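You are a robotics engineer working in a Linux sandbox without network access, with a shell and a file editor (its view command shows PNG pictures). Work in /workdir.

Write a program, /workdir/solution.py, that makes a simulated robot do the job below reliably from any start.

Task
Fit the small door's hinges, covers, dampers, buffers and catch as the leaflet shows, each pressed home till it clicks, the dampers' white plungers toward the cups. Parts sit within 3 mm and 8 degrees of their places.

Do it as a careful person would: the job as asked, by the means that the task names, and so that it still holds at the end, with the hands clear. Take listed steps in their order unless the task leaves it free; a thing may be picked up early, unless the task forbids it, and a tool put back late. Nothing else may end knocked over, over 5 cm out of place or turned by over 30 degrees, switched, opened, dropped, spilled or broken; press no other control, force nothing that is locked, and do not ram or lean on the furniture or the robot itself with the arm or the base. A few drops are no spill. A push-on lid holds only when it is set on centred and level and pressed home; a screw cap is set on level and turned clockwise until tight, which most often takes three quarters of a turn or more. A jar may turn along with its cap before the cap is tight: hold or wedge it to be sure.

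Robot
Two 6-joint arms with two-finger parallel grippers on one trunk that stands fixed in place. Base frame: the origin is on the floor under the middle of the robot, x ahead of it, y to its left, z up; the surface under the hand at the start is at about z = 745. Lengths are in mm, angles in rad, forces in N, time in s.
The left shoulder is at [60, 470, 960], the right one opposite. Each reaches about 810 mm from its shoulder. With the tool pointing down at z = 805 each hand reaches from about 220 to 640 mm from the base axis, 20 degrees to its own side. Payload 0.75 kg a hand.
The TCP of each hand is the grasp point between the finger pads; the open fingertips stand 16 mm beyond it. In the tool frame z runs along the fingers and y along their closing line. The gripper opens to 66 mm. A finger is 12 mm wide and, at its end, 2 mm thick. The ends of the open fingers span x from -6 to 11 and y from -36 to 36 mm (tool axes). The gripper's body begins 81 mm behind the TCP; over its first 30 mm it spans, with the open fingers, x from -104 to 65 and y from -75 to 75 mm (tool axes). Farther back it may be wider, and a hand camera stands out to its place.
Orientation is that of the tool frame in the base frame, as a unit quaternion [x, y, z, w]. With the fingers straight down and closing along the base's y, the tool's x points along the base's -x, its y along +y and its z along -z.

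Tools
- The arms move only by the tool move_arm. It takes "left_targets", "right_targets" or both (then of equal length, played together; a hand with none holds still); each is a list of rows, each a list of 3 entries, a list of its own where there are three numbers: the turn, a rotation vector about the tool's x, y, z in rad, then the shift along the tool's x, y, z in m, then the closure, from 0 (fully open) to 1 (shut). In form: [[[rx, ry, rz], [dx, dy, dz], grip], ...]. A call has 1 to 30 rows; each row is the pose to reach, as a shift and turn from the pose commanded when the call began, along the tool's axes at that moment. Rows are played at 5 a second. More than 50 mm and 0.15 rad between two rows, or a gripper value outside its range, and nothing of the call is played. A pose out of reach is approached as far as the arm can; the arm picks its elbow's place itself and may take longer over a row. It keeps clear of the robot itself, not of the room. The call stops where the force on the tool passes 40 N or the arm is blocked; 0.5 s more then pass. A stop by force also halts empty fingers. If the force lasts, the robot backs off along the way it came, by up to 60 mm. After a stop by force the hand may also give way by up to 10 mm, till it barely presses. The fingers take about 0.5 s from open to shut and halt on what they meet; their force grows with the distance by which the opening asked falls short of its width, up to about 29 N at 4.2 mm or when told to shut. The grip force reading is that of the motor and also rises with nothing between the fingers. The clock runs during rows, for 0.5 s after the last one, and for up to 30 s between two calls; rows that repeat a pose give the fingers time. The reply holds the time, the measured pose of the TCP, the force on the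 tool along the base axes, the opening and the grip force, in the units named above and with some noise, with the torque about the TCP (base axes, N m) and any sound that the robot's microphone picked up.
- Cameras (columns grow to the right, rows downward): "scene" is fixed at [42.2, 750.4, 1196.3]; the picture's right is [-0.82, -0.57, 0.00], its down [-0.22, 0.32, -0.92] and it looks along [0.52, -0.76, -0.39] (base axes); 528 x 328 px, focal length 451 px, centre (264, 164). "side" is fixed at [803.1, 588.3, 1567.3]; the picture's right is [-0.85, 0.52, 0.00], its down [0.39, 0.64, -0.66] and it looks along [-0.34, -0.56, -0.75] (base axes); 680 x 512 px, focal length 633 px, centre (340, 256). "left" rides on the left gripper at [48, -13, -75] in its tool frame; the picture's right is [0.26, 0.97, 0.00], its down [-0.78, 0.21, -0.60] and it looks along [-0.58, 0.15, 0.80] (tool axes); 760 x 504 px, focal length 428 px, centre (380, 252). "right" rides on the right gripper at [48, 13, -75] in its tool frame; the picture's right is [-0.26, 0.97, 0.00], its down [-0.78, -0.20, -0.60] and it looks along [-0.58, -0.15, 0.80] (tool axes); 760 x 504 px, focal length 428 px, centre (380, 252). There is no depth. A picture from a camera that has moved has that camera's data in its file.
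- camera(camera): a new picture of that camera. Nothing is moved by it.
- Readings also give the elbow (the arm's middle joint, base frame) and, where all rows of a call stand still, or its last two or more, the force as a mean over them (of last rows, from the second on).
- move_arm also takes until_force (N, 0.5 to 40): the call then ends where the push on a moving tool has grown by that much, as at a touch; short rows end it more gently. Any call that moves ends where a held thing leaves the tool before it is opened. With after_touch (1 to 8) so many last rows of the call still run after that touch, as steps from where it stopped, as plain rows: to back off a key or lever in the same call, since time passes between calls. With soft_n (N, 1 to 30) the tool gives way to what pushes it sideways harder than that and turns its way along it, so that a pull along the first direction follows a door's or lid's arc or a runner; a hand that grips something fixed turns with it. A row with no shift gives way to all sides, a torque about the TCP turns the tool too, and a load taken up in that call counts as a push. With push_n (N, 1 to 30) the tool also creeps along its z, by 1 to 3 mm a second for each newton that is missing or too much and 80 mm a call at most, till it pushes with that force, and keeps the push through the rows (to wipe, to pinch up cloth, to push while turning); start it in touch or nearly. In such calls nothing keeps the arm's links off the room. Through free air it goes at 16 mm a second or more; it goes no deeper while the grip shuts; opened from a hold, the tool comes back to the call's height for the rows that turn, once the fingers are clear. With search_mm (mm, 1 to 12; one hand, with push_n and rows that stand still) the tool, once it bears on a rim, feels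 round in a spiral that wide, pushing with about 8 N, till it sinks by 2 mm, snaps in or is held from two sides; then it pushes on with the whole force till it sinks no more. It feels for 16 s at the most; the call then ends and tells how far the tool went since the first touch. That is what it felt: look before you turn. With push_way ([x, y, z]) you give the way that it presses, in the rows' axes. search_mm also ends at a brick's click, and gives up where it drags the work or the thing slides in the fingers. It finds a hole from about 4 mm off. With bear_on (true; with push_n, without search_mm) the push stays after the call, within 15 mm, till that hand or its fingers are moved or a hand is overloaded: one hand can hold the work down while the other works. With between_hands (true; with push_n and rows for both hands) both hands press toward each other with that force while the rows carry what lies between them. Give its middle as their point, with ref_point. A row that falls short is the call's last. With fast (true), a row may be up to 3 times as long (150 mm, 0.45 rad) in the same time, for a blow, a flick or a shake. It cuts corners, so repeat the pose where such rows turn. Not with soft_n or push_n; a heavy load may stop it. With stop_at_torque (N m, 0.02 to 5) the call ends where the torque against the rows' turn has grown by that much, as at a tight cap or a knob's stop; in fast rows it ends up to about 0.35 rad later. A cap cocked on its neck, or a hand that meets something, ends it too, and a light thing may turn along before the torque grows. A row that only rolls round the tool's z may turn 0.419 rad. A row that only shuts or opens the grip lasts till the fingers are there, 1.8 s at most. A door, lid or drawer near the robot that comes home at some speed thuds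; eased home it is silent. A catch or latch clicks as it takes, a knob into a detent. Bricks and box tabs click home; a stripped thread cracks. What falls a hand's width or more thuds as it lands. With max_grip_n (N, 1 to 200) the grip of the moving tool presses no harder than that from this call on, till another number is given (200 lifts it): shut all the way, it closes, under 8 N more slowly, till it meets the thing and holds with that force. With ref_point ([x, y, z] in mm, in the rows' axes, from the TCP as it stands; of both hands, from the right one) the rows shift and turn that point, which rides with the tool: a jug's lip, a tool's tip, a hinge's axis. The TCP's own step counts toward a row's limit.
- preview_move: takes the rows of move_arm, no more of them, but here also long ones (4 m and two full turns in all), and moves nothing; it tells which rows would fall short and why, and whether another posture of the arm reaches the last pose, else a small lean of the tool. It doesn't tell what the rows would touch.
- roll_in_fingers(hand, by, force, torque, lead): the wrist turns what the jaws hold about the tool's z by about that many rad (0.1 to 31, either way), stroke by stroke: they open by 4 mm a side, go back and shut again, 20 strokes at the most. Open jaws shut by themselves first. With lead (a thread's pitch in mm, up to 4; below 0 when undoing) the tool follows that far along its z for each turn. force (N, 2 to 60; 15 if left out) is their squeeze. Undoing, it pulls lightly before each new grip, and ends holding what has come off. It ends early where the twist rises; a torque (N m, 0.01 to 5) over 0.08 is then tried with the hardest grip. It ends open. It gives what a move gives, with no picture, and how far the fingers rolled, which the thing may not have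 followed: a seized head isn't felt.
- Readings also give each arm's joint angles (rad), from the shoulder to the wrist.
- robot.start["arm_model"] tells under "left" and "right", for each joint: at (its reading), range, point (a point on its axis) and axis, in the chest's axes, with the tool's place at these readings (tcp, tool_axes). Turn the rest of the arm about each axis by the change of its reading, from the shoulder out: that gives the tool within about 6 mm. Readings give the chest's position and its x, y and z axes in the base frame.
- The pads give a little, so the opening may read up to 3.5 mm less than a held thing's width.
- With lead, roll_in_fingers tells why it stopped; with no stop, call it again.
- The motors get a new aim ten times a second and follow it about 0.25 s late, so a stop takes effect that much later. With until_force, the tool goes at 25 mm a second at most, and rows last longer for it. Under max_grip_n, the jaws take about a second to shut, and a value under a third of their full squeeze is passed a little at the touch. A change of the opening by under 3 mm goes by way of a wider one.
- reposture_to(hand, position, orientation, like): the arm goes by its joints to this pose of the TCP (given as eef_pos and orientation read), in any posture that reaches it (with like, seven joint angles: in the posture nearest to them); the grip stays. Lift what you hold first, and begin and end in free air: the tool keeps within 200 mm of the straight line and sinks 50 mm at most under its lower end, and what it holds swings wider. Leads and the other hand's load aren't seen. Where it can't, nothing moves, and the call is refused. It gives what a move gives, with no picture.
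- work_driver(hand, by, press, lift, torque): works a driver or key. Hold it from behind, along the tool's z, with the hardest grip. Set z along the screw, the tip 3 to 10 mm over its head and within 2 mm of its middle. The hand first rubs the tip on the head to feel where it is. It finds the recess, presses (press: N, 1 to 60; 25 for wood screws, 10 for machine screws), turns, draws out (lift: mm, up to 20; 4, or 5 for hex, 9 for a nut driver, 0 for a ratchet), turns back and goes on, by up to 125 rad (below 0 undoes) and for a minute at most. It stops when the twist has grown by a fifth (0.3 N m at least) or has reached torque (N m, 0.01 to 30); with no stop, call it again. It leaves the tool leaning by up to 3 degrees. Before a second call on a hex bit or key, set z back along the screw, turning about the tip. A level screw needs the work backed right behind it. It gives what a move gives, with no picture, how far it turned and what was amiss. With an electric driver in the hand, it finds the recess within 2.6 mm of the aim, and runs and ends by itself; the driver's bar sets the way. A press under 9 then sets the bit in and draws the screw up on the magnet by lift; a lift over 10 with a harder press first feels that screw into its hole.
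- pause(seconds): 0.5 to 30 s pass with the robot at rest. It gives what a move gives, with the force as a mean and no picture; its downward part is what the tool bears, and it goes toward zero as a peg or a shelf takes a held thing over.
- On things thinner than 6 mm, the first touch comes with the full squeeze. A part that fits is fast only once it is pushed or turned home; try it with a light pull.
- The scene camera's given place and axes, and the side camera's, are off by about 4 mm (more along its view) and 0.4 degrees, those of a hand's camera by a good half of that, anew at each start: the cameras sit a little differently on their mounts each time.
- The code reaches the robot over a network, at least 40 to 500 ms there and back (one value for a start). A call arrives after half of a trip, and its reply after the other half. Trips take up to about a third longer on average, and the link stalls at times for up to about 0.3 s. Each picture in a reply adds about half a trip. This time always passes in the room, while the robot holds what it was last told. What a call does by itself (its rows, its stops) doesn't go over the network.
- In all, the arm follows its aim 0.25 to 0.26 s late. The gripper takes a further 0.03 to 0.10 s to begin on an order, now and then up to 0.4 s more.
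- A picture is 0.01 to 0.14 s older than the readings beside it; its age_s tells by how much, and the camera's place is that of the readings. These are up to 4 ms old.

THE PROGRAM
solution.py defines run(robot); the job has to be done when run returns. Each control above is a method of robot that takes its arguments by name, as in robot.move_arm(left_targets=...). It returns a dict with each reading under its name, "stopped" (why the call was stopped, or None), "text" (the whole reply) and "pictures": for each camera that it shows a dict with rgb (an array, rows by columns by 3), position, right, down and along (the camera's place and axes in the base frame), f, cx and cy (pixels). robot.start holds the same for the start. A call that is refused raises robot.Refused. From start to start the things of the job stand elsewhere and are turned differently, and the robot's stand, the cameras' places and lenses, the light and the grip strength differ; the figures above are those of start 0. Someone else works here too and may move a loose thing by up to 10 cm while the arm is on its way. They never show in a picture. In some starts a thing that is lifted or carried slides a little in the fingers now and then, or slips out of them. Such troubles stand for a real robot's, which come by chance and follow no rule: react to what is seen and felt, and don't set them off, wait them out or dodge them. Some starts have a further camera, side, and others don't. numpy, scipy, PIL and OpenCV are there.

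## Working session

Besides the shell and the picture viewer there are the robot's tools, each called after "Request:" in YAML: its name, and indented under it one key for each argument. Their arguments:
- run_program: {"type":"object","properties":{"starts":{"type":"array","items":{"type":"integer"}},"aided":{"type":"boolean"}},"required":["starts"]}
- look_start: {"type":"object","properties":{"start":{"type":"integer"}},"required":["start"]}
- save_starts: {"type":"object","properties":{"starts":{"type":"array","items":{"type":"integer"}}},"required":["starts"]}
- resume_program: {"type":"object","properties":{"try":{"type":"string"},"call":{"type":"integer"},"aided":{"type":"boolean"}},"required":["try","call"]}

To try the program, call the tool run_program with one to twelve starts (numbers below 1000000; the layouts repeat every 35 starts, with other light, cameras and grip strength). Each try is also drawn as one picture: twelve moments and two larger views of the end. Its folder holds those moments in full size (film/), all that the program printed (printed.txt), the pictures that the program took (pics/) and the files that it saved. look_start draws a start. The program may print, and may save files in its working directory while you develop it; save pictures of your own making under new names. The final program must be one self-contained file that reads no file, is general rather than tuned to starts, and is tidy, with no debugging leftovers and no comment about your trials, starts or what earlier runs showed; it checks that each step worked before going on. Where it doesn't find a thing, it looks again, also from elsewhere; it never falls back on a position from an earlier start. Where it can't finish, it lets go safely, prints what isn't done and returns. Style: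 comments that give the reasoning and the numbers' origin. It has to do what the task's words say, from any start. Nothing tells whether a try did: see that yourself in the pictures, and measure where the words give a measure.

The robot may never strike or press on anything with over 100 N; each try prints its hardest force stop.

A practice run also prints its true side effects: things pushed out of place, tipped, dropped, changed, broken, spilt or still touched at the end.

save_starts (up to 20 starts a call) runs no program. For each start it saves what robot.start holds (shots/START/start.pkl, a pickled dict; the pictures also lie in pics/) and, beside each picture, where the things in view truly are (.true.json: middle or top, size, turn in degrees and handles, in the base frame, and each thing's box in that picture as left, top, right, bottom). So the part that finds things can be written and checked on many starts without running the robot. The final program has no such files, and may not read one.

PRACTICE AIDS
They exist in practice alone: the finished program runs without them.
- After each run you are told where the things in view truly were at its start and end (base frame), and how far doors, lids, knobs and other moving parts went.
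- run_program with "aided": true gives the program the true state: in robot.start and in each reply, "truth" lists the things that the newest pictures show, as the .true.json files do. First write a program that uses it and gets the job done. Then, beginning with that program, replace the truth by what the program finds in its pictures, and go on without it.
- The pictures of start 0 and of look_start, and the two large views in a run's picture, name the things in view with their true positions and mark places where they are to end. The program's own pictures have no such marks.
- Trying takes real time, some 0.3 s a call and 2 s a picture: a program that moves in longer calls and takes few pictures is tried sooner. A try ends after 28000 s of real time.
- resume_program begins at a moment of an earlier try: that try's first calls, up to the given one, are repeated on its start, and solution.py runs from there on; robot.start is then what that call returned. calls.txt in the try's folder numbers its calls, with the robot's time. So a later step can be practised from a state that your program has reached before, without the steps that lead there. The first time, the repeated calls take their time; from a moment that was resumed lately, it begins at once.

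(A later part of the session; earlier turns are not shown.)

```bash
cd /workdir; sed -n '150,430p' summ.txt | grep -v -E "cup cover|cabinet" | cut -c1-110 | sed 's/\.0//g'
```

```text
    door jig board [520, -20, 763] [720, 280, 37] -90 0 [745, 782] 
    hinge damper [550, 374, 755] [24, 52, 21] -135 180 [745, 766] 
    hinge damper [692, -325, 755] [24, 52, 21] 75 0 [745, 766] 
    magnet catch [506, -361, 766] [21, 20, 19] 161 0 [757, 776] 
    press-in hinge [363, -79, 759] [62, 96, 40] 179 21 [721, 797] 
    press-in hinge [365, 31, 759] [62, 96, 40] 5 21 [721, 797] 
== 13 ['scene', 'right', 'left', 'side'] [368.4, 198.6, 1020.2] [346.2, -72.9, 1028.2] [-0.1, 0, 960] [60.
    door buffer [413, -407, 766] [14, 13, 18] -94 0 [757, 774] 
    door buffer [583, 323, 754] [14, 13, 18] -180 0 [745, 763] 
    door jig board [520, -70, 763] [720, 280, 37] -90 0 [745, 782] 
    hinge damper [566, -483, 755] [24, 52, 21] -85 0 [745, 766] 
    hinge damper [629, 206, 767] [24, 52, 21] -112 0 [757, 778] 
    magnet catch [454, -470, 754] [21, 20, 19] 133 180 [745, 764] 
    press-in hinge [384, -167, 767] [62, 96, 40] -89 31 [725, 808] 
    press-in hinge [430, 326, 762] [62, 96, 40] 0 10 [734, 790] 
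== 14 ['scene', 'right', 'left', 'side'] [370.1, 193.9, 999.1] [347.3, -67.9, 1015.5] [-0.1, -0.1, 959.9] [60.
    door buffer [441, 144, 766] [14, 13, 18] 28 0 [757, 774] 
    door buffer [625, -420, 766] [14, 13, 18] 149 0 [757, 774] 
    door jig board [520, -70, 763] [720, 280, 37] -90 0 [745, 782] 
    hinge damper [393, -457, 757] [24, 52, 21] -121 90 [745, 769] 
    hinge damper [409, 330, 755] [24, 52, 21] -34 0 [745, 766] 
    magnet catch [422, -183, 766] [21, 20, 19] -34 0 [757, 776] 
    press-in hinge [396, 71, 770] [62, 96, 40] -168 21 [735, 806] 
    press-in hinge [520, -445, 759] [62, 96, 40] -95 21 [721, 797] 
== 15 ['scene', 'right', 'left', 'side'] [462.3, 374, 1039.5] [289.6, -10.8, 1045.2] [-0, 0, 960.2] [60.
    door buffer [446, -413, 754] [14, 13, 18] 121 0 [745, 763] 
    door buffer [474, 394, 754] [14, 13, 18] -79 0 [745, 763] 
    door jig board [520, -20, 763] [720, 280, 37] -90 0 [745, 782] 
    hinge damper [533, -397, 757] [24, 52, 21] -103 90 [745, 769] 
    hinge damper [601, 302, 767] [24, 52, 21] 93 0 [757, 778] 
    magnet catch [534, -303, 766] [21, 20, 19] 124 0 [757, 776] 
    press-in hinge [456, 278, 770] [62, 96, 40] 92 21 [735, 806] 
    press-in hinge [701, -324, 759] [62, 96, 40] 15 21 [723, 794] 
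== 16 ['scene', 'right', 'left', 'side'] [439.6, 307.9, 1018.2] [341.3, -92.9, 971.5] [0.1, -0.3, 960.1] [60
    door buffer [401, -207, 766] [14, 13, 18] -17 0 [757, 774] 
    door buffer [622, 299, 766] [14, 13, 18] -56 0 [757, 774] 
    door jig board [520, -20, 763] [720, 280, 37] -90 0 [745, 782] 
    hinge damper [342, -309, 757] [24, 52, 21] -46 90 [745, 769] 
    hinge damper [477, 364, 755] [24, 52, 21] -120 0 [745, 766] 
    magnet catch [572, -431, 754] [21, 20, 19] 110 0 [745, 764] 
    press-in hinge [384, 168, 762] [62, 96, 40] 118 10 [734, 790] 
    press-in hinge [475, -411, 759] [62, 96, 40] -106 21 [723, 794] 
== 17 ['scene', 'right', 'left', 'side'] [388.3, 264.7, 1064.3] [352.7, -26.3, 992.1] [0.1, 0, 960] [60,
    door buffer [371, -151, 754] [14, 13, 18] 83 0 [745, 763] 
    door buffer [546, 356, 754] [14, 13, 18] 113 0 [745, 763] 
    door jig board [520, -20, 763] [720, 280, 37] -90 0 [745, 782] 
    hinge damper [592, -427, 755] [24, 52, 21] -107 180 [745, 766] 
    hinge damper [597, 364, 756] [24, 52, 21] 52 7 [743, 770] 
    magnet catch [366, -357, 754] [21, 20, 19] -80 61 [737, 770] 
    press-in hinge [348, 71, 761] [62, 96, 40] -140 31 [716, 805] 
    press-in hinge [381, 209, 762] [62, 96, 40] 67 10 [734, 790] 
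== 18 ['scene', 'right', 'left', 'side'] [316.1, 274.6, 1103] [289, 15.5, 969.8] [-0.1, 0.1, 959.9] [60,
    door buffer [486, -222, 766] [14, 13, 18] 10 0 [757, 774] 
    door buffer [593, 487, 754] [14, 13, 18] 35 0 [745, 763] 
    door jig board [520, 80, 763] [720, 280, 37] -90 0 [745, 782] 
    hinge damper [634, 409, 767] [24, 52, 21] -159 0 [757, 778] 
    hinge damper [645, -268, 767] [24, 52, 21] -155 0 [757, 778] 
    magnet catch [338, -269, 754] [21, 20, 19] 45 180 [745, 764] 
    press-in hinge [348, 218, 761] [62, 96, 40] -48 30 [717, 806] 
    press-in hinge [357, -128, 759] [62, 96, 40] -172 21 [721, 797] 
== 19 ['scene', 'right', 'left', 'side'] [391.5, 416.7, 1074.3] [289, 17.5, 970.1] [0.2, 0.1, 960] [60, 
    door buffer [391, -29, 766] [14, 13, 18] -125 0 [757, 774] 
    door buffer [392, 422, 754] [14, 13, 18] 12 0 [745, 763] 
    door jig board [520, 30, 763] [720, 280, 37] -90 0 [745, 782] 
    hinge damper [410, -91, 767] [24, 52, 21] -37 0 [757, 778] 
    hinge damper [539, 407, 758] [24, 52, 21] 145 7 [744, 772] 
    magnet catch [420, -147, 766] [21, 20, 19] -103 0 [757, 776] 
    press-in hinge [351, 101, 761] [62, 96, 40] -147 33 [716, 806] 
    press-in hinge [374, 241, 767] [62, 96, 40] -148 31 [725, 808] 
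== 20 ['scene', 'right', 'left', 'side'] [293.2, 358.3, 1042.1] [353.3, 9.6, 969.9] [-0.1, 0.1, 959.9] [60, 
    door buffer [473, -246, 766] [14, 13, 18] -161 0 [757, 774] 
    door buffer [623, 456, 754] [14, 13, 18] 49 0 [745, 763] 
    door jig board [570, 80, 763] [720, 280, 37] -90 0 [745, 782] 
    hinge damper [464, -68, 767] [24, 52, 21] -115 0 [757, 778] 
    hinge damper [473, 475, 757] [24, 52, 21] -129 90 [745, 769] 
    magnet catch [590, -340, 754] [21, 20, 19] -81 0 [745, 764] 
    press-in hinge [410, 380, 767] [62, 96, 40] -101 31 [725, 808] 
    press-in hinge [731, -244, 761] [62, 96, 40] 11 34 [715, 807] 
== 21 ['scene', 'right', 'left', 'side'] [338, 247.3, 1070.5] [349.3, -58.4, 1021.6] [-0.1, 0.1, 960] [60.
    door buffer [450, -248, 766] [14, 13, 18] 30 0 [757, 774] 
    door buffer [500, 304, 764] [14, 13, 18] -96 90 [754, 773] 
    door jig board [520, -20, 763] [720, 280, 37] -90 0 [745, 782] 
    hinge damper [398, 66, 767] [24, 52, 21] -68 0 [757, 778] 
    hinge damper [429, -298, 767] [24, 52, 21] 107 0 [757, 778] 
    magnet catch [534, -280, 766] [21, 20, 19] 136 0 [757, 776] 
    press-in hinge [348, 302, 761] [62, 96, 40] -140 31 [716, 805] 
    press-in hinge [374, -99, 767] [62, 96, 40] -135 31 [725, 808] 
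== 22 ['scene', 'right', 'left', 'side'] [417.5, 311.8, 1045.2] [341.4, -92.4, 1036.3] [-0, -0.1, 960.1] [60
    door buffer [350, -376, 754] [14, 13, 18] 39 180 [745, 763] 
    door buffer [350, 223, 754] [14, 13, 18] -64 180 [745, 763] 
    door jig board [520, -120, 763] [720, 280, 37] -90 0 [745, 782] 
    hinge damper [418, -444, 767] [24, 52, 21] -172 0 [757, 778] 
    hinge damper [619, 175, 767] [24, 52, 21] 34 0 [757, 778] 
    magnet catch [398, -221, 766] [21, 20, 19] -37 0 [757, 776] 
    press-in hinge [396, -92, 770] [62, 96, 40] 147 21 [735, 806] 
    press-in hinge [590, 306, 759] [62, 96, 40] 156 21 [723, 794] 
== 23 ['scene', 'right', 'left', 'side'] [400.4, 281.4, 1065.3] [344.2, -80.4, 971.7] [-0.1, 0.1, 959.9] [60
    door buffer [453, 273, 766] [14, 13, 18] -169 0 [757, 774] 
    door buffer [521, -426, 754] [14, 13, 18] 103 0 [745, 763] 
    door jig board [520, -20, 763] [720, 280, 37] -90 0 [745, 782] 
    hinge damper [573, 363, 758] [24, 52, 21] -1 25 [737, 779] 
    hinge damper [656, -320, 767] [24, 52, 21] -126 0 [757, 778] 
    magnet catch [391, -375, 766] [21, 20, 19] -71 0 [757, 776] 
    press-in hinge [360, 20, 759] [62, 96, 40] -3 21 [721, 797] 
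    press-in hinge [381, -263, 767] [62, 96, 40] -148 31 [725, 808] 
== 24 ['scene', 'right', 'left', 'side'] [332.1, 254.4, 1082.9] [346.7, -70.8, 1010.9] [-0.1, 0.2, 960.1] [60.
    door buffer [570, 422, 754] [14, 13, 18] 103 0 [745, 763] 
    door buffer [614, -361, 754] [14, 13, 18] 66 0 [745, 763] 
    door jig board [570, 30, 763] [720, 280, 37] -90 0 [745, 782] 
    hinge damper [404, -57, 757] [24, 52, 21] 100 90 [745, 769] 
    hinge damper [466, 430, 755] [24, 52, 21] -17 0 [745, 766] 
    magnet catch [683, -296, 766] [21, 20, 19] -132 0 [757, 776] 
    press-in hinge [410, 126, 759] [62, 96, 40] -3 21 [721, 797] 
    press-in hinge [493, -349, 762] [62, 96, 40] 143 10 [734, 790] 
== 25 ['scene', 'right', 'left', 'side'] [379.4, 299.4, 994.6] [353.5, -18.1, 970.7] [0.1, -0.2, 960.1] [60,
    door buffer [510, 395, 754] [14, 13, 18] 103 0 [745, 763] 
    door buffer [698, -321, 752] [14, 13, 18] -85 90 [743, 761] 
    door jig board [520, -20, 763] [720, 280, 37] -90 0 [745, 782] 
    hinge damper [552, -431, 755] [24, 52, 21] 20 0 [745, 766] 
    hinge damper [646, 279, 767] [24, 52, 21] -127 0 [757, 778] 
    magnet catch [530, -286, 766] [21, 20, 19] -40 0 [757, 776] 
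    press-in hinge [400, -335, 770] [62, 96, 40] -179 21 [735, 806] 
    press-in hinge [414, 312, 770] [62, 96, 40] 3 21 [735, 806] 
== 26 ['scene', 'right', 'left', 'side'] [393.4, 228.7, 995.7] [338.4, -103.9, 1029.1] [-0.2, -0.1, 960] [60
    door buffer [581, 324, 766] [14, 13, 18] -108 0 [757, 774] 
    door buffer [648, -295, 766] [14, 13, 18] -24 0 [757, 774] 
    door jig board [520, -20, 763] [720, 280, 37] -90 0 [745, 782] 
    hinge damper [371, 69, 760] [24, 52, 21] -41 31 [745, 776] 
    hinge damper [652, -349, 767] [24, 52, 21] -15 0 [757, 778] 
    magnet catch [648, -228, 766] [21, 20, 19] -80 0 [757, 776] 
    press-in hinge [351, -327, 764] [62, 96, 40] -77 28 [722, 807] 
    press-in hinge [394, 200, 762] [62, 96, 40] 99 10 [734, 790] 
== 27 ['scene', 'right', 'left', 'side'] [447.4, 304.2, 1001.8] [337.2, -107.1, 1036.2] [-0.1, 0.2, 960.1] [60
    door buffer [601, 191, 766] [14, 13, 18] -40 0 [757, 774] 
    door buffer [717, -263, 754] [14, 13, 18] -11 0 [745, 763] 
    door jig board [520, -20, 763] [720, 280, 37] -90 0 [745, 782] 
    hinge damper [378, -148, 767] [24, 52, 21] 134 0 [757, 778] 
    hinge damper [593, 386, 755] [24, 52, 21] -113 180 [745, 766] 
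    magnet catch [565, -436, 754] [21, 20, 19] -123 0 [745, 764] 
    press-in hinge [348, 179, 763] [62, 96, 40] -113 27 [720, 806] 
    press-in hinge [455, -265, 778] [62, 96, 40] -90 0 [758, 798] 
== 28 ['scene', 'right', 'left', 'side'] [317.1, 273, 1064.4] [348.6, -61.3, 993.5] [-0, -0, 959.9] [60.
    door buffer [392, 161, 766] [14, 13, 18] -38 0 [757, 774] 
    door buffer [433, -49, 766] [14, 13, 18] -30 0 [757, 774] 
    door jig board [520, 30, 763] [720, 280, 37] -90 0 [745, 782] 
    hinge damper [387, 396, 760] [24, 52, 21] 78 31 [745, 776] 
    hinge damper [626, -308, 767] [24, 52, 21] -90 0 [757, 778] 
    magnet catch [479, -217, 766] [21, 20, 19] 170 61 [749, 782] 
    press-in hinge [477, -375, 759] [62, 96, 40] -64 21 [723, 794] 
    press-in hinge [656, 335, 770] [62, 96, 40] 9 21 [733, 808] 
== 29 ['scene', 'right', 'left', 'side'] [389.4, 269.1, 1018.6] [335.4, -113.2, 1036.3] [0, 0, 960] [60.
    door buffer [586, 243, 766] [14, 13, 18] 59 0 [757, 774] 
    door buffer [651, -294, 766] [14, 13, 18] -33 0 [757, 774] 
    door jig board [520, -70, 763] [720, 280, 37] -90 0 [745, 782] 
    hinge damper [367, -460, 755] [24, 52, 21] -14 0 [745, 766] 
    hinge damper [425, 290, 767] [24, 52, 21] 42 0 [757, 778] 
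    magnet catch [629, -416, 766] [21, 20, 19] 8 0 [757, 776] 
    press-in hinge [387, -217, 762] [62, 96, 40] 129 10 [734, 790] 
    press-in hinge [539, 340, 759] [62, 96, 40] 80 21 [723, 794] 
== 30 ['scene', 'right', 'left', 'side'] [350.3, 229.7, 1080.3] [368.1, -663.7, 1049.4] [0.1, 0, 959.9] [60.
    door buffer [441, 364, 754] [14, 13, 18] -35 0 [745, 763] 
    door buffer [632, -324, 766] [14, 13, 18] -52 0 [757, 774] 
    hinge damper [483, -382, 767] [24, 52, 21] -161 0 [757, 778] 
    hinge damper [511, 377, 755] [24, 52, 21] -103 0 [745, 766] 
    magnet catch [698, -340, 766] [21, 20, 19] -28 0 [757, 776] 
    press-in hinge [412, 38, 759] [62, 96, 40] -180 21 [721, 797] 
    press-in hinge [615, -422, 759] [62, 96, 40] -86 21 [723, 794] 
== 31 ['scene', 'right', 'left', 'side'] [377, 342.1, 1059.1] [351.8, -41.1, 1010.6] [0.1, 0.1, 959.9] [60
    door buffer [399, 143, 766] [14, 13, 18] -168 0 [757, 774] 
    door buffer [470, -392, 754] [14, 13, 18] 116 0 [745, 763] 
    door jig board [520, -20, 763] [720, 280, 37] -90 0 [745, 782] 
    hinge damper [362, -393, 757] [24, 52, 21] 55 90 [745, 769] 
    hinge damper [611, 370, 757] [24, 52, 21] 106 90 [745, 769] 
    magnet catch [707, -286, 754] [21, 20, 19] -154 0 [745, 764] 
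    press-in hinge [433, 372, 759] [62, 96, 40] 77 21 [723, 794] 
    press-in hinge [618, -371, 762] [62, 96, 40] -145 10 [734, 790] 
== 32 ['scene', 'right', 'left', 'side'] [340.7, 243.8, 1077.7] [337.8, -104.9, 994.4] [0.1, -0.1, 960] [60.
    door buffer [417, 82, 754] [14, 13, 18] 101 0 [745, 763] 
    door buffer [643, -401, 766] [14, 13, 18] 171 0 [757, 774] 
    door jig board [570, -70, 763] [720, 280, 37] -90 0 [745, 782] 
    hinge damper [530, -472, 755] [24, 52, 21] -8 0 [745, 766] 
    hinge damper [689, 183, 767] [24, 52, 21] 10 0 [757, 778] 
    magnet catch [453, -99, 766] [21, 20, 19] -136 0 [757, 776] 
    press-in hinge [418, -340, 767] [62, 96, 40] -115 31 [725, 808] 
    press-in hinge [443, 259, 769] [62, 96, 40] -156 26 [728, 810] 
== 33 ['scene', 'right', 'left', 'side'] [325.8, 317.5, 1026.4] [352.6, -32.8, 1011.4] [-0.1, -0.1, 960] [60
    door buffer [494, 329, 766] [14, 13, 18] 101 0 [757, 774] 
    door buffer [502, -220, 766] [14, 13, 18] 141 0 [757, 774] 
    door jig board [570, 80, 763] [720, 280, 37] -90 0 [745, 782] 
    hinge damper [449, 180, 767] [24, 52, 21] 14 0 [757, 778] 
    hinge damper [454, -141, 767] [24, 52, 21] -64 0 [757, 778] 
    magnet catch [566, -339, 754] [21, 20, 19] -18 0 [745, 764] 
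    press-in hinge [496, -336, 759] [62, 96, 40] 81 21 [723, 794] 
    press-in hinge [575, 488, 759] [62, 96, 40] -85 21 [723, 794] 
== 34 ['scene', 'right', 'left', 'side'] [300.1, 189.1, 1081.1] [345.8, -75.9, 1011.8] [-0.2, 0, 960.1] [60.
    door buffer [390, 314, 766] [14, 13, 18] -65 0 [757, 774] 
    door buffer [429, -364, 766] [14, 13, 18] -11 0 [757, 774] 
    door jig board [520, -20, 763] [720, 280, 37] -90 0 [745, 782] 
    hinge damper [393, -3, 767] [24, 52, 21] -143 0 [757, 778] 
    hinge damper [433, -412, 755] [24, 52, 21] -83 0 [745, 766] 
    magnet catch [583, -434, 754] [21, 20, 19] -1 0 [745, 764] 
    press-in hinge [345, -234, 761] [62, 96, 40] -47 29 [717, 805] 
    press-in hinge [513, 344, 765] [62, 96, 40] -43 0 [744, 785] 
```

```bash
cd /workdir; mkdir -p v; cat > mont.py <<'E'
import sys,cv2,numpy as np
def mont(ims,cols,scale=1.0):
    ims=[cv2.resize(i,None,fx=scale,fy=scale,interpolation=cv2.INTER_AREA if scale<1 else cv2.INTER_CUBIC) for i in ims]
    h=max(i.shape[0] for i in ims); w=max(i.shape[1] for i in ims)
    rows=(len(ims)+cols-1)//cols
    M=np.zeros((rows*h,cols*w,3),np.uint8)
    for k,i in enumerate(ims):
        M[k//cols*h:k//cols*h+i.shape[0],k%cols*w:k%cols*w+i.shape[1]]=i
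    return M
if __name__=='__main__':
    out,cols,scale=sys.argv[1],int(sys.argv[2]),float(sys.argv[3])
    ims=[]
    for f in sys.argv[4:]:
        i=cv2.imread(f); cv2.putText(i,f[-32:],(4,14),0,0.5,(0,0,255),1); ims.append(i)
    cv2.imwrite(out,mont(ims,cols,scale))
E
python3 mont.py v/a.png 3 0.9 shots/{1,2,3,4,5,6}/pics/000_side.png; python3 -c "
import cv2
i=cv2.imread('shots/0/pics/000_scene.png'); cv2.imwrite('v/b.png',cv2.resize(i[40:290,80:400],None,fx=4,fy=4,interpolation=cv2.INTER_CUBIC))"
```

```text
(no output)
```

View /workdir/v/a.png

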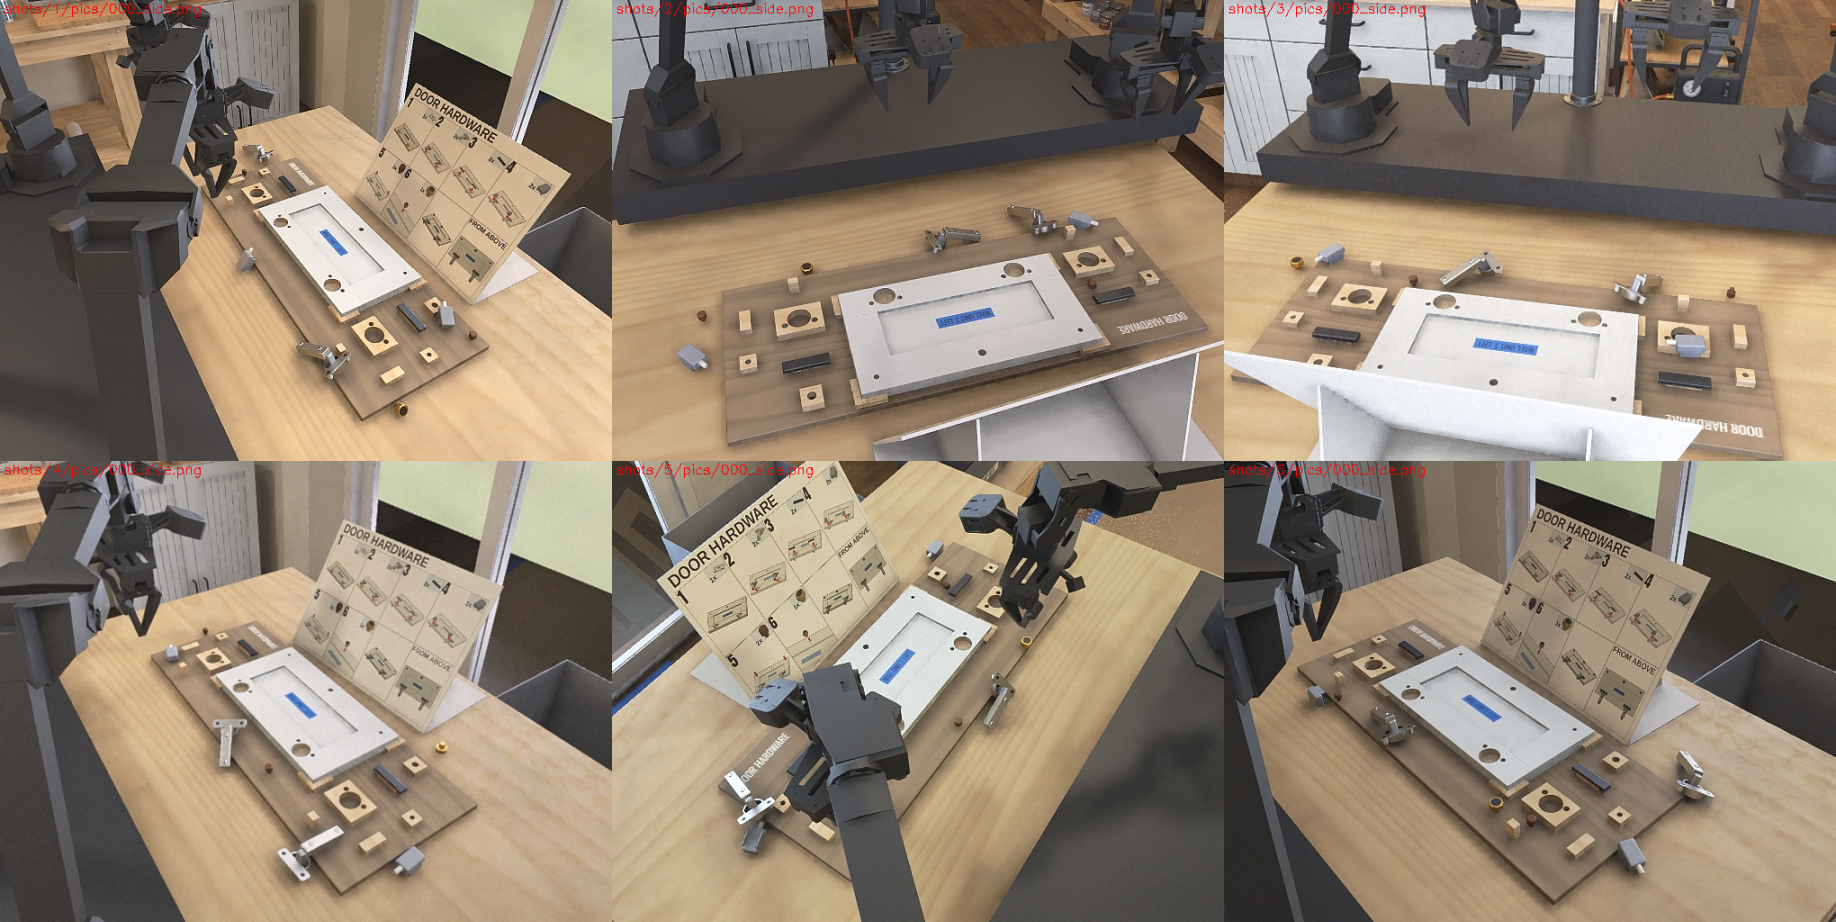

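View /workdir/v/b.png

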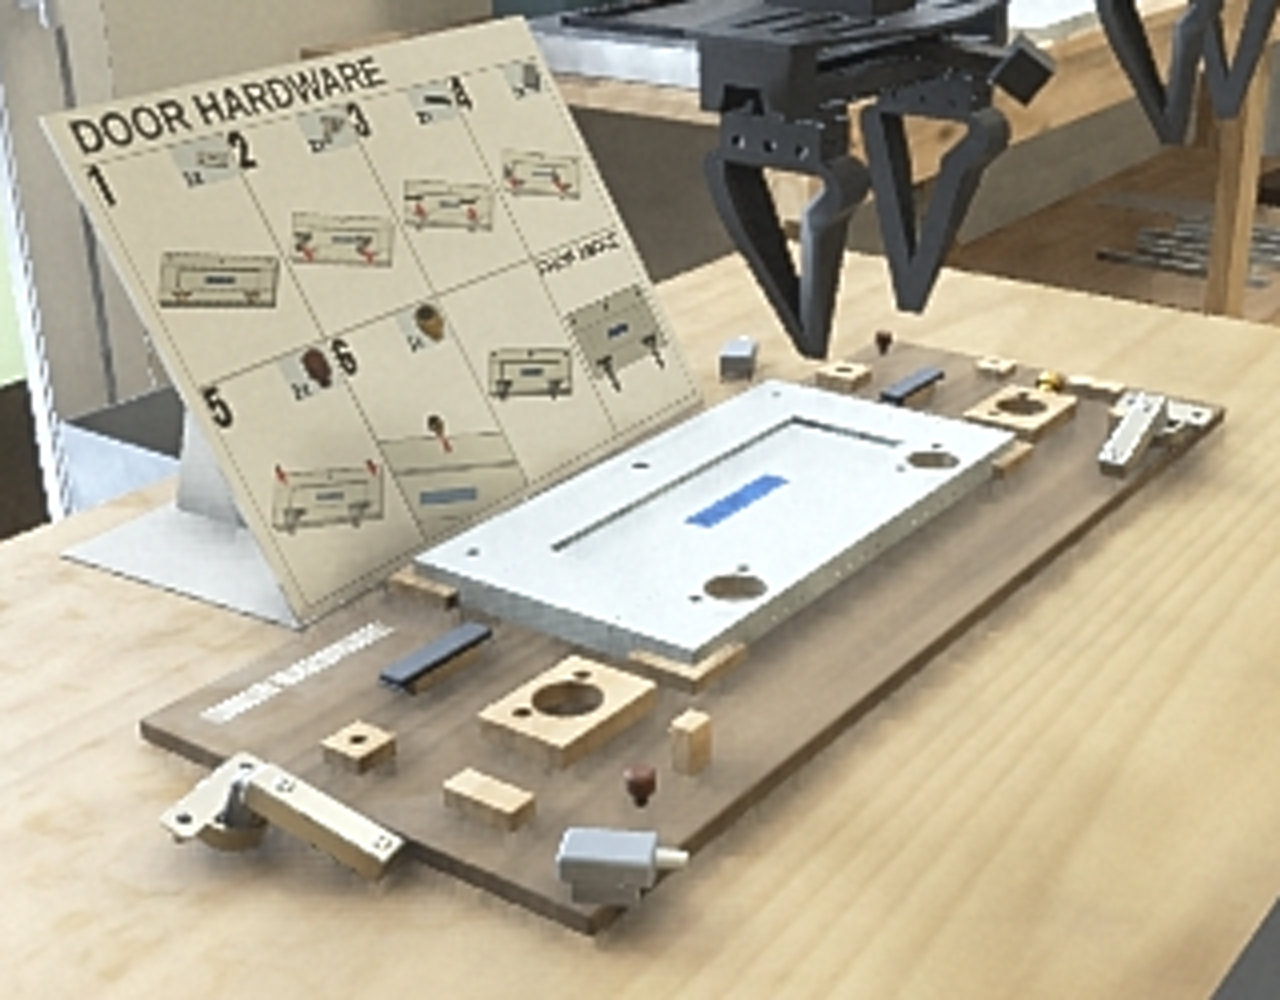

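Request:
look_start:
  start: 30

```text
time_s: 0.0
left_eef_pos: [350.3, 229.7, 1080.3]
left_orientation: [0.001, 1.0, 0.004, -0.003]
left_force: [0.2, 0.2, -0.7]
left_wrist_torque: [0.0, 0.0, 0.0]
left_opening: 65.9
left_gripper_force: 0.2
left_joint angles: [0.691, 0.068, 0.0, 1.421, 0.0, 1.663, 0.689]
left_elbow: [121.0, 419.1, 1254.9]
right_eef_pos: [368.1, -663.7, 1049.4]
right_orientation: [0.0, 1.0, 0.009, -0.015]
right_force: [-1.2, -0.4, 0.4]
right_wrist_torque: [-0.03, -0.03, 0.01]
right_opening: 65.9
right_gripper_force: 0.1
right_joint angles: [-0.56, 0.038, 0.0, 1.56, -0.002, 1.578, -0.56]
right_elbow: [120.0, -508.1, 1257.1]
chest position: [0.1, 0.0, 959.9]
chest axes: [[1.0, 0.0, 0.0], [0.0, 1.0, 0.0], [0.0, 0.0, 1.0]]
pictures: runs/003_start30/pics/000_scene.png, runs/003_start30/pics/000_right.png, runs/003_start30/pics/000_left.png, runs/003_start30/pics/000_side.png
```

```bash
cd /workdir; cat > solution.py <<'E'
import numpy as np, time, os, sys
from scipy.spatial.transform import Rotation as Ro

def pose(r,h):
    return np.array(r[h+'_eef_pos'],float), Ro.from_quat(r[h+'_orientation']).as_matrix()

def down(yaw=0,pitch=0):
    R0=np.diag([-1.,1,-1])
    return Ro.from_euler('z',yaw,degrees=True).as_matrix()@Ro.from_euler('y',pitch,degrees=True).as_matrix()@R0

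def run(robot):
    print(os.getcwd(), sys.version, os.cpu_count(), os.listdir('.'))
    print([a for a in dir(robot) if not a.startswith('_')])
    r=robot.start
    print(r.get('truth'))
    cmd={h:pose(r,h) for h in('left','right')}
    def go(h,p,R,g=0.):
        p0,R0=cmd[h]; p=np.array(p,float)
        d=R0.T@(p-p0); rv=Ro.from_matrix(R0.T@R).as_rotvec()
        n=int(max(np.linalg.norm(d)/30,np.linalg.norm(rv)/0.12))+1
        rows=[[list(rv*(i+1)/n),list(d*(i+1)/n/1000),g] for i in range(n)]
        rows+=[rows[-1]]
        t=time.time()
        r=robot.move_arm(**{h+'_targets':rows})
        print('real',time.time()-t, list(r['pictures']))
        cmd[h]=(p,R)
        q,Q=pose(r,h)
        print(r['text']); print('err',q-p,np.degrees(Ro.from_matrix(Q@R.T).as_rotvec()))
        return r
    go('right',[400,-300,1000],down(0))
    go('left',[560,0,980],down(0,-20))
    t=time.time(); r=robot.camera(camera='left'); print(time.time()-t,r['text'])
    go('left',[600,-70,930],down(0,-20))
    r=robot.camera(camera='left')
    go('left',[600,-140,930],down(0,-20))
    r=robot.camera(camera='left')
    go('left',[620,0,900],down(0,-20))
    r=robot.camera(camera='left')
    go('left',[540,300,850],down(0,0))
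    r=robot.camera(camera='left')
    go('left',[410,260,830],down(0,0))
    r=robot.camera(camera='left')
    go('right',[520,-360,830],down(0,0))
    r=robot.camera(camera='right')
    go('right',[420,-300,850],down(0,0))
    r=robot.camera(camera='right')
E
```

```text
(no output)
```

Request:
run_program:
  starts: [0]
  aided: true

```text
start 0: the program ran to its end; ended at 17 s after 17 calls; force stops 0; side effects: none; picture: runs/004_start0/film.png
truly, at the start (base frame, mm): press-in hinge middle [576.0, 314.0, 759.0], turned -77.0 degrees; press-in hinge middle [444.0, -304.0, 770.0], turned -179.0 degrees; cup cover middle [620.0, 175.0, 768.0], turned -90.0 degrees; cup cover middle [620.0, -315.0, 768.0], turned -90.0 degrees; hinge damper middle [431.0, 267.0, 767.0], turned 117.0 degrees; hinge damper middle [777.0, -327.0, 755.0], turned -155.0 degrees; door buffer middle [463.0, 213.0, 766.0], turned -119.0 degrees; door buffer middle [689.0, -393.0, 766.0], turned 123.0 degrees; magnet catch middle [539.0, -366.0, 766.0], turned -172.0 degrees; door jig board middle [570.0, -70.0, 763.0], turned -90.0 degrees; small cabinet door middle [603.0, -70.0, 766.0], turned -90.0 degrees
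truly, at the end (base frame, mm): press-in hinge middle [576.0, 314.0, 759.0], turned -77.0 degrees; press-in hinge middle [444.0, -304.0, 770.0], turned -179.0 degrees; cup cover middle [620.0, 175.0, 768.0], turned -90.0 degrees; cup cover middle [620.0, -315.0, 768.0], turned -90.0 degrees; hinge damper middle [431.0, 267.0, 767.0], turned 117.0 degrees; hinge damper middle [777.0, -327.0, 755.0], turned -155.0 degrees; door buffer middle [463.0, 213.0, 766.0], turned -119.0 degrees; door buffer middle [689.0, -393.0, 766.0], turned 123.0 degrees; magnet catch middle [539.0, -366.0, 766.0], turned -172.0 degrees; door jig board middle [570.0, -70.0, 763.0], turned -90.0 degrees; small cabinet door middle [603.0, -70.0, 766.0], turned -90.0 degrees
n: [0.001, 0.998, -0.004, -0.059]
left_force: [2.7, 0.8, 0.0]
left_wrist_torque: [0.01, 0.09, -0.01]
left_opening: 66.1
left_gripper_force: 0.0
left_joint angles: [0.01, -0.168, 0.0, 2.299, 0.01, 1.127, 0.003]
left_elbow: [69.0, 469.9, 1265.9]
right_eef_pos: [400.4, -299.8, 994.7]
right_orientation: [0.0, 1.0, -0.002, -0.01]
right_force: [3.2, 1.0, -0.5]
right_wrist_torque: [-0.04, 0.03, 0.0]
right_opening: 66.1
right_gripper_force: 0.1
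right_joint angles: [0.461, 0.103, 0.0, 1.662, 0.005, 1.396, 0.459]
right_elbow: [141.0, -430.0, 1252.0]
left joints allow a turn about the tool's z of: [2.967, -2.967]
chest position: [-0.0, -0.1, 960.1]
chest axes: [[1.0, 0.0, 0.0], [0.0, 1.0, 0.0], [0.0, 0.0, 1.0]]
err [-110.6  205.6   78. ] [-0.45874826  6.76653685 -0.11468707]
real 1.4608237743377686 []
time_s: 15.7
left_eef_pos: [299.1, 465.5, 907.6]
left_orientation: [0.001, 0.998, -0.004, -0.058]
left_force: [2.6, 0.2, -0.1]
left_wrist_torque: [0.04, 0.1, -0.03]
left_opening: 66.1
left_gripper_force: 0.1
left_joint angles: [0.01, -0.168, 0.0, 2.302, 0.01, 1.126, 0.003]
left_elbow: [68.0, 470.0, 1265.9]
right_eef_pos: [515.6, -356.5, 832.8]
right_orientation: [-0.001, 1.0, 0.003, -0.004]
right_force: [-3.2, -0.4, 1.2]
right_wrist_torque: [-0.04, 0.05, -0.02]
right_opening: 66.1
right_gripper_force: 0.0
right_joint angles: [0.241, 0.564, 0.0, 1.527, 0.01, 1.056, 0.232]
right_elbow: [265.2, -420.1, 1181.9]
right joints allow a turn about the tool's z of: [2.793, -3.142]
chest position: [-0.0, -0.1, 960.1]
chest axes: [[1.0, 0.0, 0.0], [0.0, 1.0, 0.0], [0.0, 0.0, 1.0]]
err [-4.4  3.5  2.8] [0.3437717  0.45836226 0.11459057]
real 1.144014835357666 []
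time_s: 17.3
left_eef_pos: [298.9, 465.4, 907.5]
left_orientation: [0.001, 0.998, -0.004, -0.058]
left_force: [2.2, 0.4, 0.2]
left_wrist_torque: [0.04, 0.09, -0.01]
left_opening: 66.1
left_gripper_force: 0.0
left_joint angles: [0.012, -0.169, 0.0, 2.302, 0.01, 1.126, 0.003]
left_elbow: [68.0, 470.0, 1265.9]
right_eef_pos: [418.6, -300.8, 842.2]
right_orientation: [0.0, 1.0, -0.001, -0.012]
right_force: [3.8, 1.0, -1.4]
right_wrist_torque: [-0.01, 0.04, 0.01]
right_opening: 66.1
right_gripper_force: 0.2
right_joint angles: [0.436, 0.356, 0.0, 1.854, 0.01, 0.956, 0.429]
right_elbow: [205.0, -402.1, 1221.1]
right joints allow a turn about the tool's z of: [2.618, -3.491]
chest position: [-0.0, -0.1, 960.1]
chest axes: [[1.0, 0.0, 0.0], [0.0, 1.0, 0.0], [0.0, 0.0, 1.0]]
err [-1.4 -0.8 -7.8] [-0.11458602  1.37503225  0.        ]
```

```bash
cd /workdir; ls -R runs/004_start0 | head -60; head -c 3500 runs/004_start0/printed.txt | cut -c1-600; grep -E "^(err|real)" runs/004_start0/printed.txt; cat runs/004_start0/calls.txt | cut -c1-200
```

```text
runs/004_start0:
calls.txt
film
film.png
pics
printed.txt
solution.py

runs/004_start0/film:
00_0s.png
01_0s.png
02_6s.png
03_6s.png
04_6s.png
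05_11s.png
06_11s.png
07_17s.png
08_17s.png
09_17s.png
10_17s.png
11_17s.png

runs/004_start0/pics:
000_left.json
000_left.png
000_right.json
000_right.png
000_scene.json
000_scene.png
000_side.json
000_side.png
003_left.json
003_left.png
006_left.json
006_left.png
008_left.json
008_left.png
010_left.json
010_left.png
013_left.json
013_left.png
015_left.json
015_left.png
017_right.json
017_right.png
020_right.json
020_right.png
/workdir/runs/004_start0 3.13.15 (main, Aug  5 2026, 12:25:43) [GCC 15.3.0] 2 ['.link', 'solution.py', 'printed.txt', 'pics']
['Refused', 'start']
[{'name': 'press-in hinge', 'centre': [576.0, 314.0, 759.0], 'size': [62.0, 96.0, 40.0], 'yaw': -77.0, 'tilt': 21, 'foot_top_z': [723.0, 794.0]}, {'name': 'press-in hinge', 'centre': [444.0, -304.0, 770.0], 'size': [62.0, 96.0, 40.0], 'yaw': -179.0, 'tilt': 21, 'foot_top_z': [735.0, 806.0]}, {'name': 'cup cover', 'centre': [620.0, 175.0, 768.0], 'size': [68.0, 17.0, 7.0], 'yaw': -90.0, 'tilt': 0, 'foot_top_z': [764.0, 771.0]}, {'name': 'cup cover', 'centre': [620.0, -315.0, 768.0], 'size': [68.0, 17.0, 7.0], 'yaw': -90.0, 'tilt': 0, 'foot_top_z': [764.0, 771.0]}, {'name': 'hinge damper', 'cent
real 1.6521661281585693 []
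time_s: 2.4
left_eef_pos: [358.6, 216.4, 1012.4]
left_orientation: [0.001, 1.0, 0.004, -0.004]
left_force: [-0.2, -0.7, -0.2]
left_wrist_torque: [-0.01, 0.01, 0.0]
left_opening: 66.1
left_gripper_force: 0.1
left_joint angles: [0.705, 0.124, 0.0, 1.574, -0.002, 1.454, 0.703]
left_elbow: [133.1, 408.0, 1249.9]
right_eef_pos: [401.2, -298.8, 994.4]
right_orientation: [-0.001, 1.0, -0.003, -0.01]
right_force: [4.8, 1.4, 0.5]
right_wrist_torque: [-0.07, 0.08, 0.03]
right_opening: 66.1
right_gripper_force: 0.2
right_joint angles: [0.463, 0.108, 0.0, 1.656, 0.005, 1.398, 0.459]
right_elbow: [142.0, -429.1, 1252.0]
right joints allow a turn about the tool's z of: [2.618, -3.491]
chest position: [-0.0, -0.1, 960.1]
chest axes: [[1.0, 0.0, 0.0], [0.0, 1.0, 0.0], [0.0, 0.0, 1.0]]
err [ 1.2  1.2 -5.6] [-0.34376207  1.14587358  0.11458736]
real 1.4647061824798584 []
time_s: 4.7
left_eef_pos: [499.7, 67.1, 990.4]
left_orientation: [-0.003, 0.993, 0.001, 0.122]
left_force: [-2.5, 3.2, -0.6]
left_wrist_torque: [-0.1, -0.01, 0.0]
left_opening: 66.1
left_gripper_force: 0.0
left_joint angles: [0.801, 0.942, 0.0, 0.302, -0.178, 1.724, 0.763]
left_elbow: [252.9, 270.9, 1087.9]
left hand out of reach, approached as far as the arm can: row 8 (row 8: the arm is stretched; short by 32.0 mm and 0.035 rad)
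right_eef_pos: [401.0, -299.3, 994.3]
right_orientation: [0.0, 1.0, -0.003, -0.01]
right_force: [2.9, 3.1, -0.4]
right_wrist_torque: [-0.02, 0.08, -0.01]
right_opening: 66.1
right_gripper_force: 0.0
right_joint angles: [0.461, 0.106, 0.0, 1.658, 0.005, 1.398, 0.459]
right_elbow: [142.0, -429.1, 1252.0]
left joints allow a turn about the tool's z of: [3.665, -2.269]
chest position: [-0.0, -0.1, 960.1]
chest axes: [[1.0, 0.0, 0.0], [0.0, 1.0,
real 1.6521661281585693 []
err [ 1.2  1.2 -5.6] [-0.34376207  1.14587358  0.11458736]
real 1.4647061824798584 []
err [-60.3  67.1  10.4] [0.05315407 5.99146155 0.35844558]
real 0.57550048828125 []
err [-99.9 136.3  60. ] [-0.05974584  5.86370229  0.33883549]
real 0.6144263744354248 []
err [-100.4  205.6   59.8] [-0.03983063  5.86371207  0.2258907 ]
real 1.313568115234375 []
err [-105.5  203.8   42.6] [1.01612619 7.25615925 0.17917046]
real 1.8376095294952393 []
err [-110.5  201.7   57.7] [-0.80276901  6.88087726  0.        ]
real 1.0724539756774902 []
err [-110.6  205.6   78. ] [-0.45874826  6.76653685 -0.11468707]
real 1.4608237743377686 []
err [-4.4  3.5  2.8] [0.3437717  0.45836226 0.11459057]
real 1.144014835357666 []
err [-1.4 -0.8 -7.8] [-0.11458602  1.37503225  0.        ]
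1 2.4 s move_arm
2 4.7 s move_arm
3 4.8 s camera
4 5.6 s move_arm
5 5.6 s camera
6 6.4 s move_arm
7 6.5 s camera
8 8.4 s move_arm
9 8.4 s camera
10 11.4 s move_arm
11 11.4 s camera
12 13.2 s move_arm
13 13.3 s camera
14 15.7 s move_arm
15 15.8 s camera
16 17.3 s move_arm
17 17.4 s camera
```

```bash
cd /workdir; python3 mont.py v/a.png 2 1.0 runs/004_start0/pics/{003_left,010_left,017_right,020_right}.png; python3 mont.py v/b.png 2 1.0 runs/003_start30/pics/*.png
```

```text
(no output)
```

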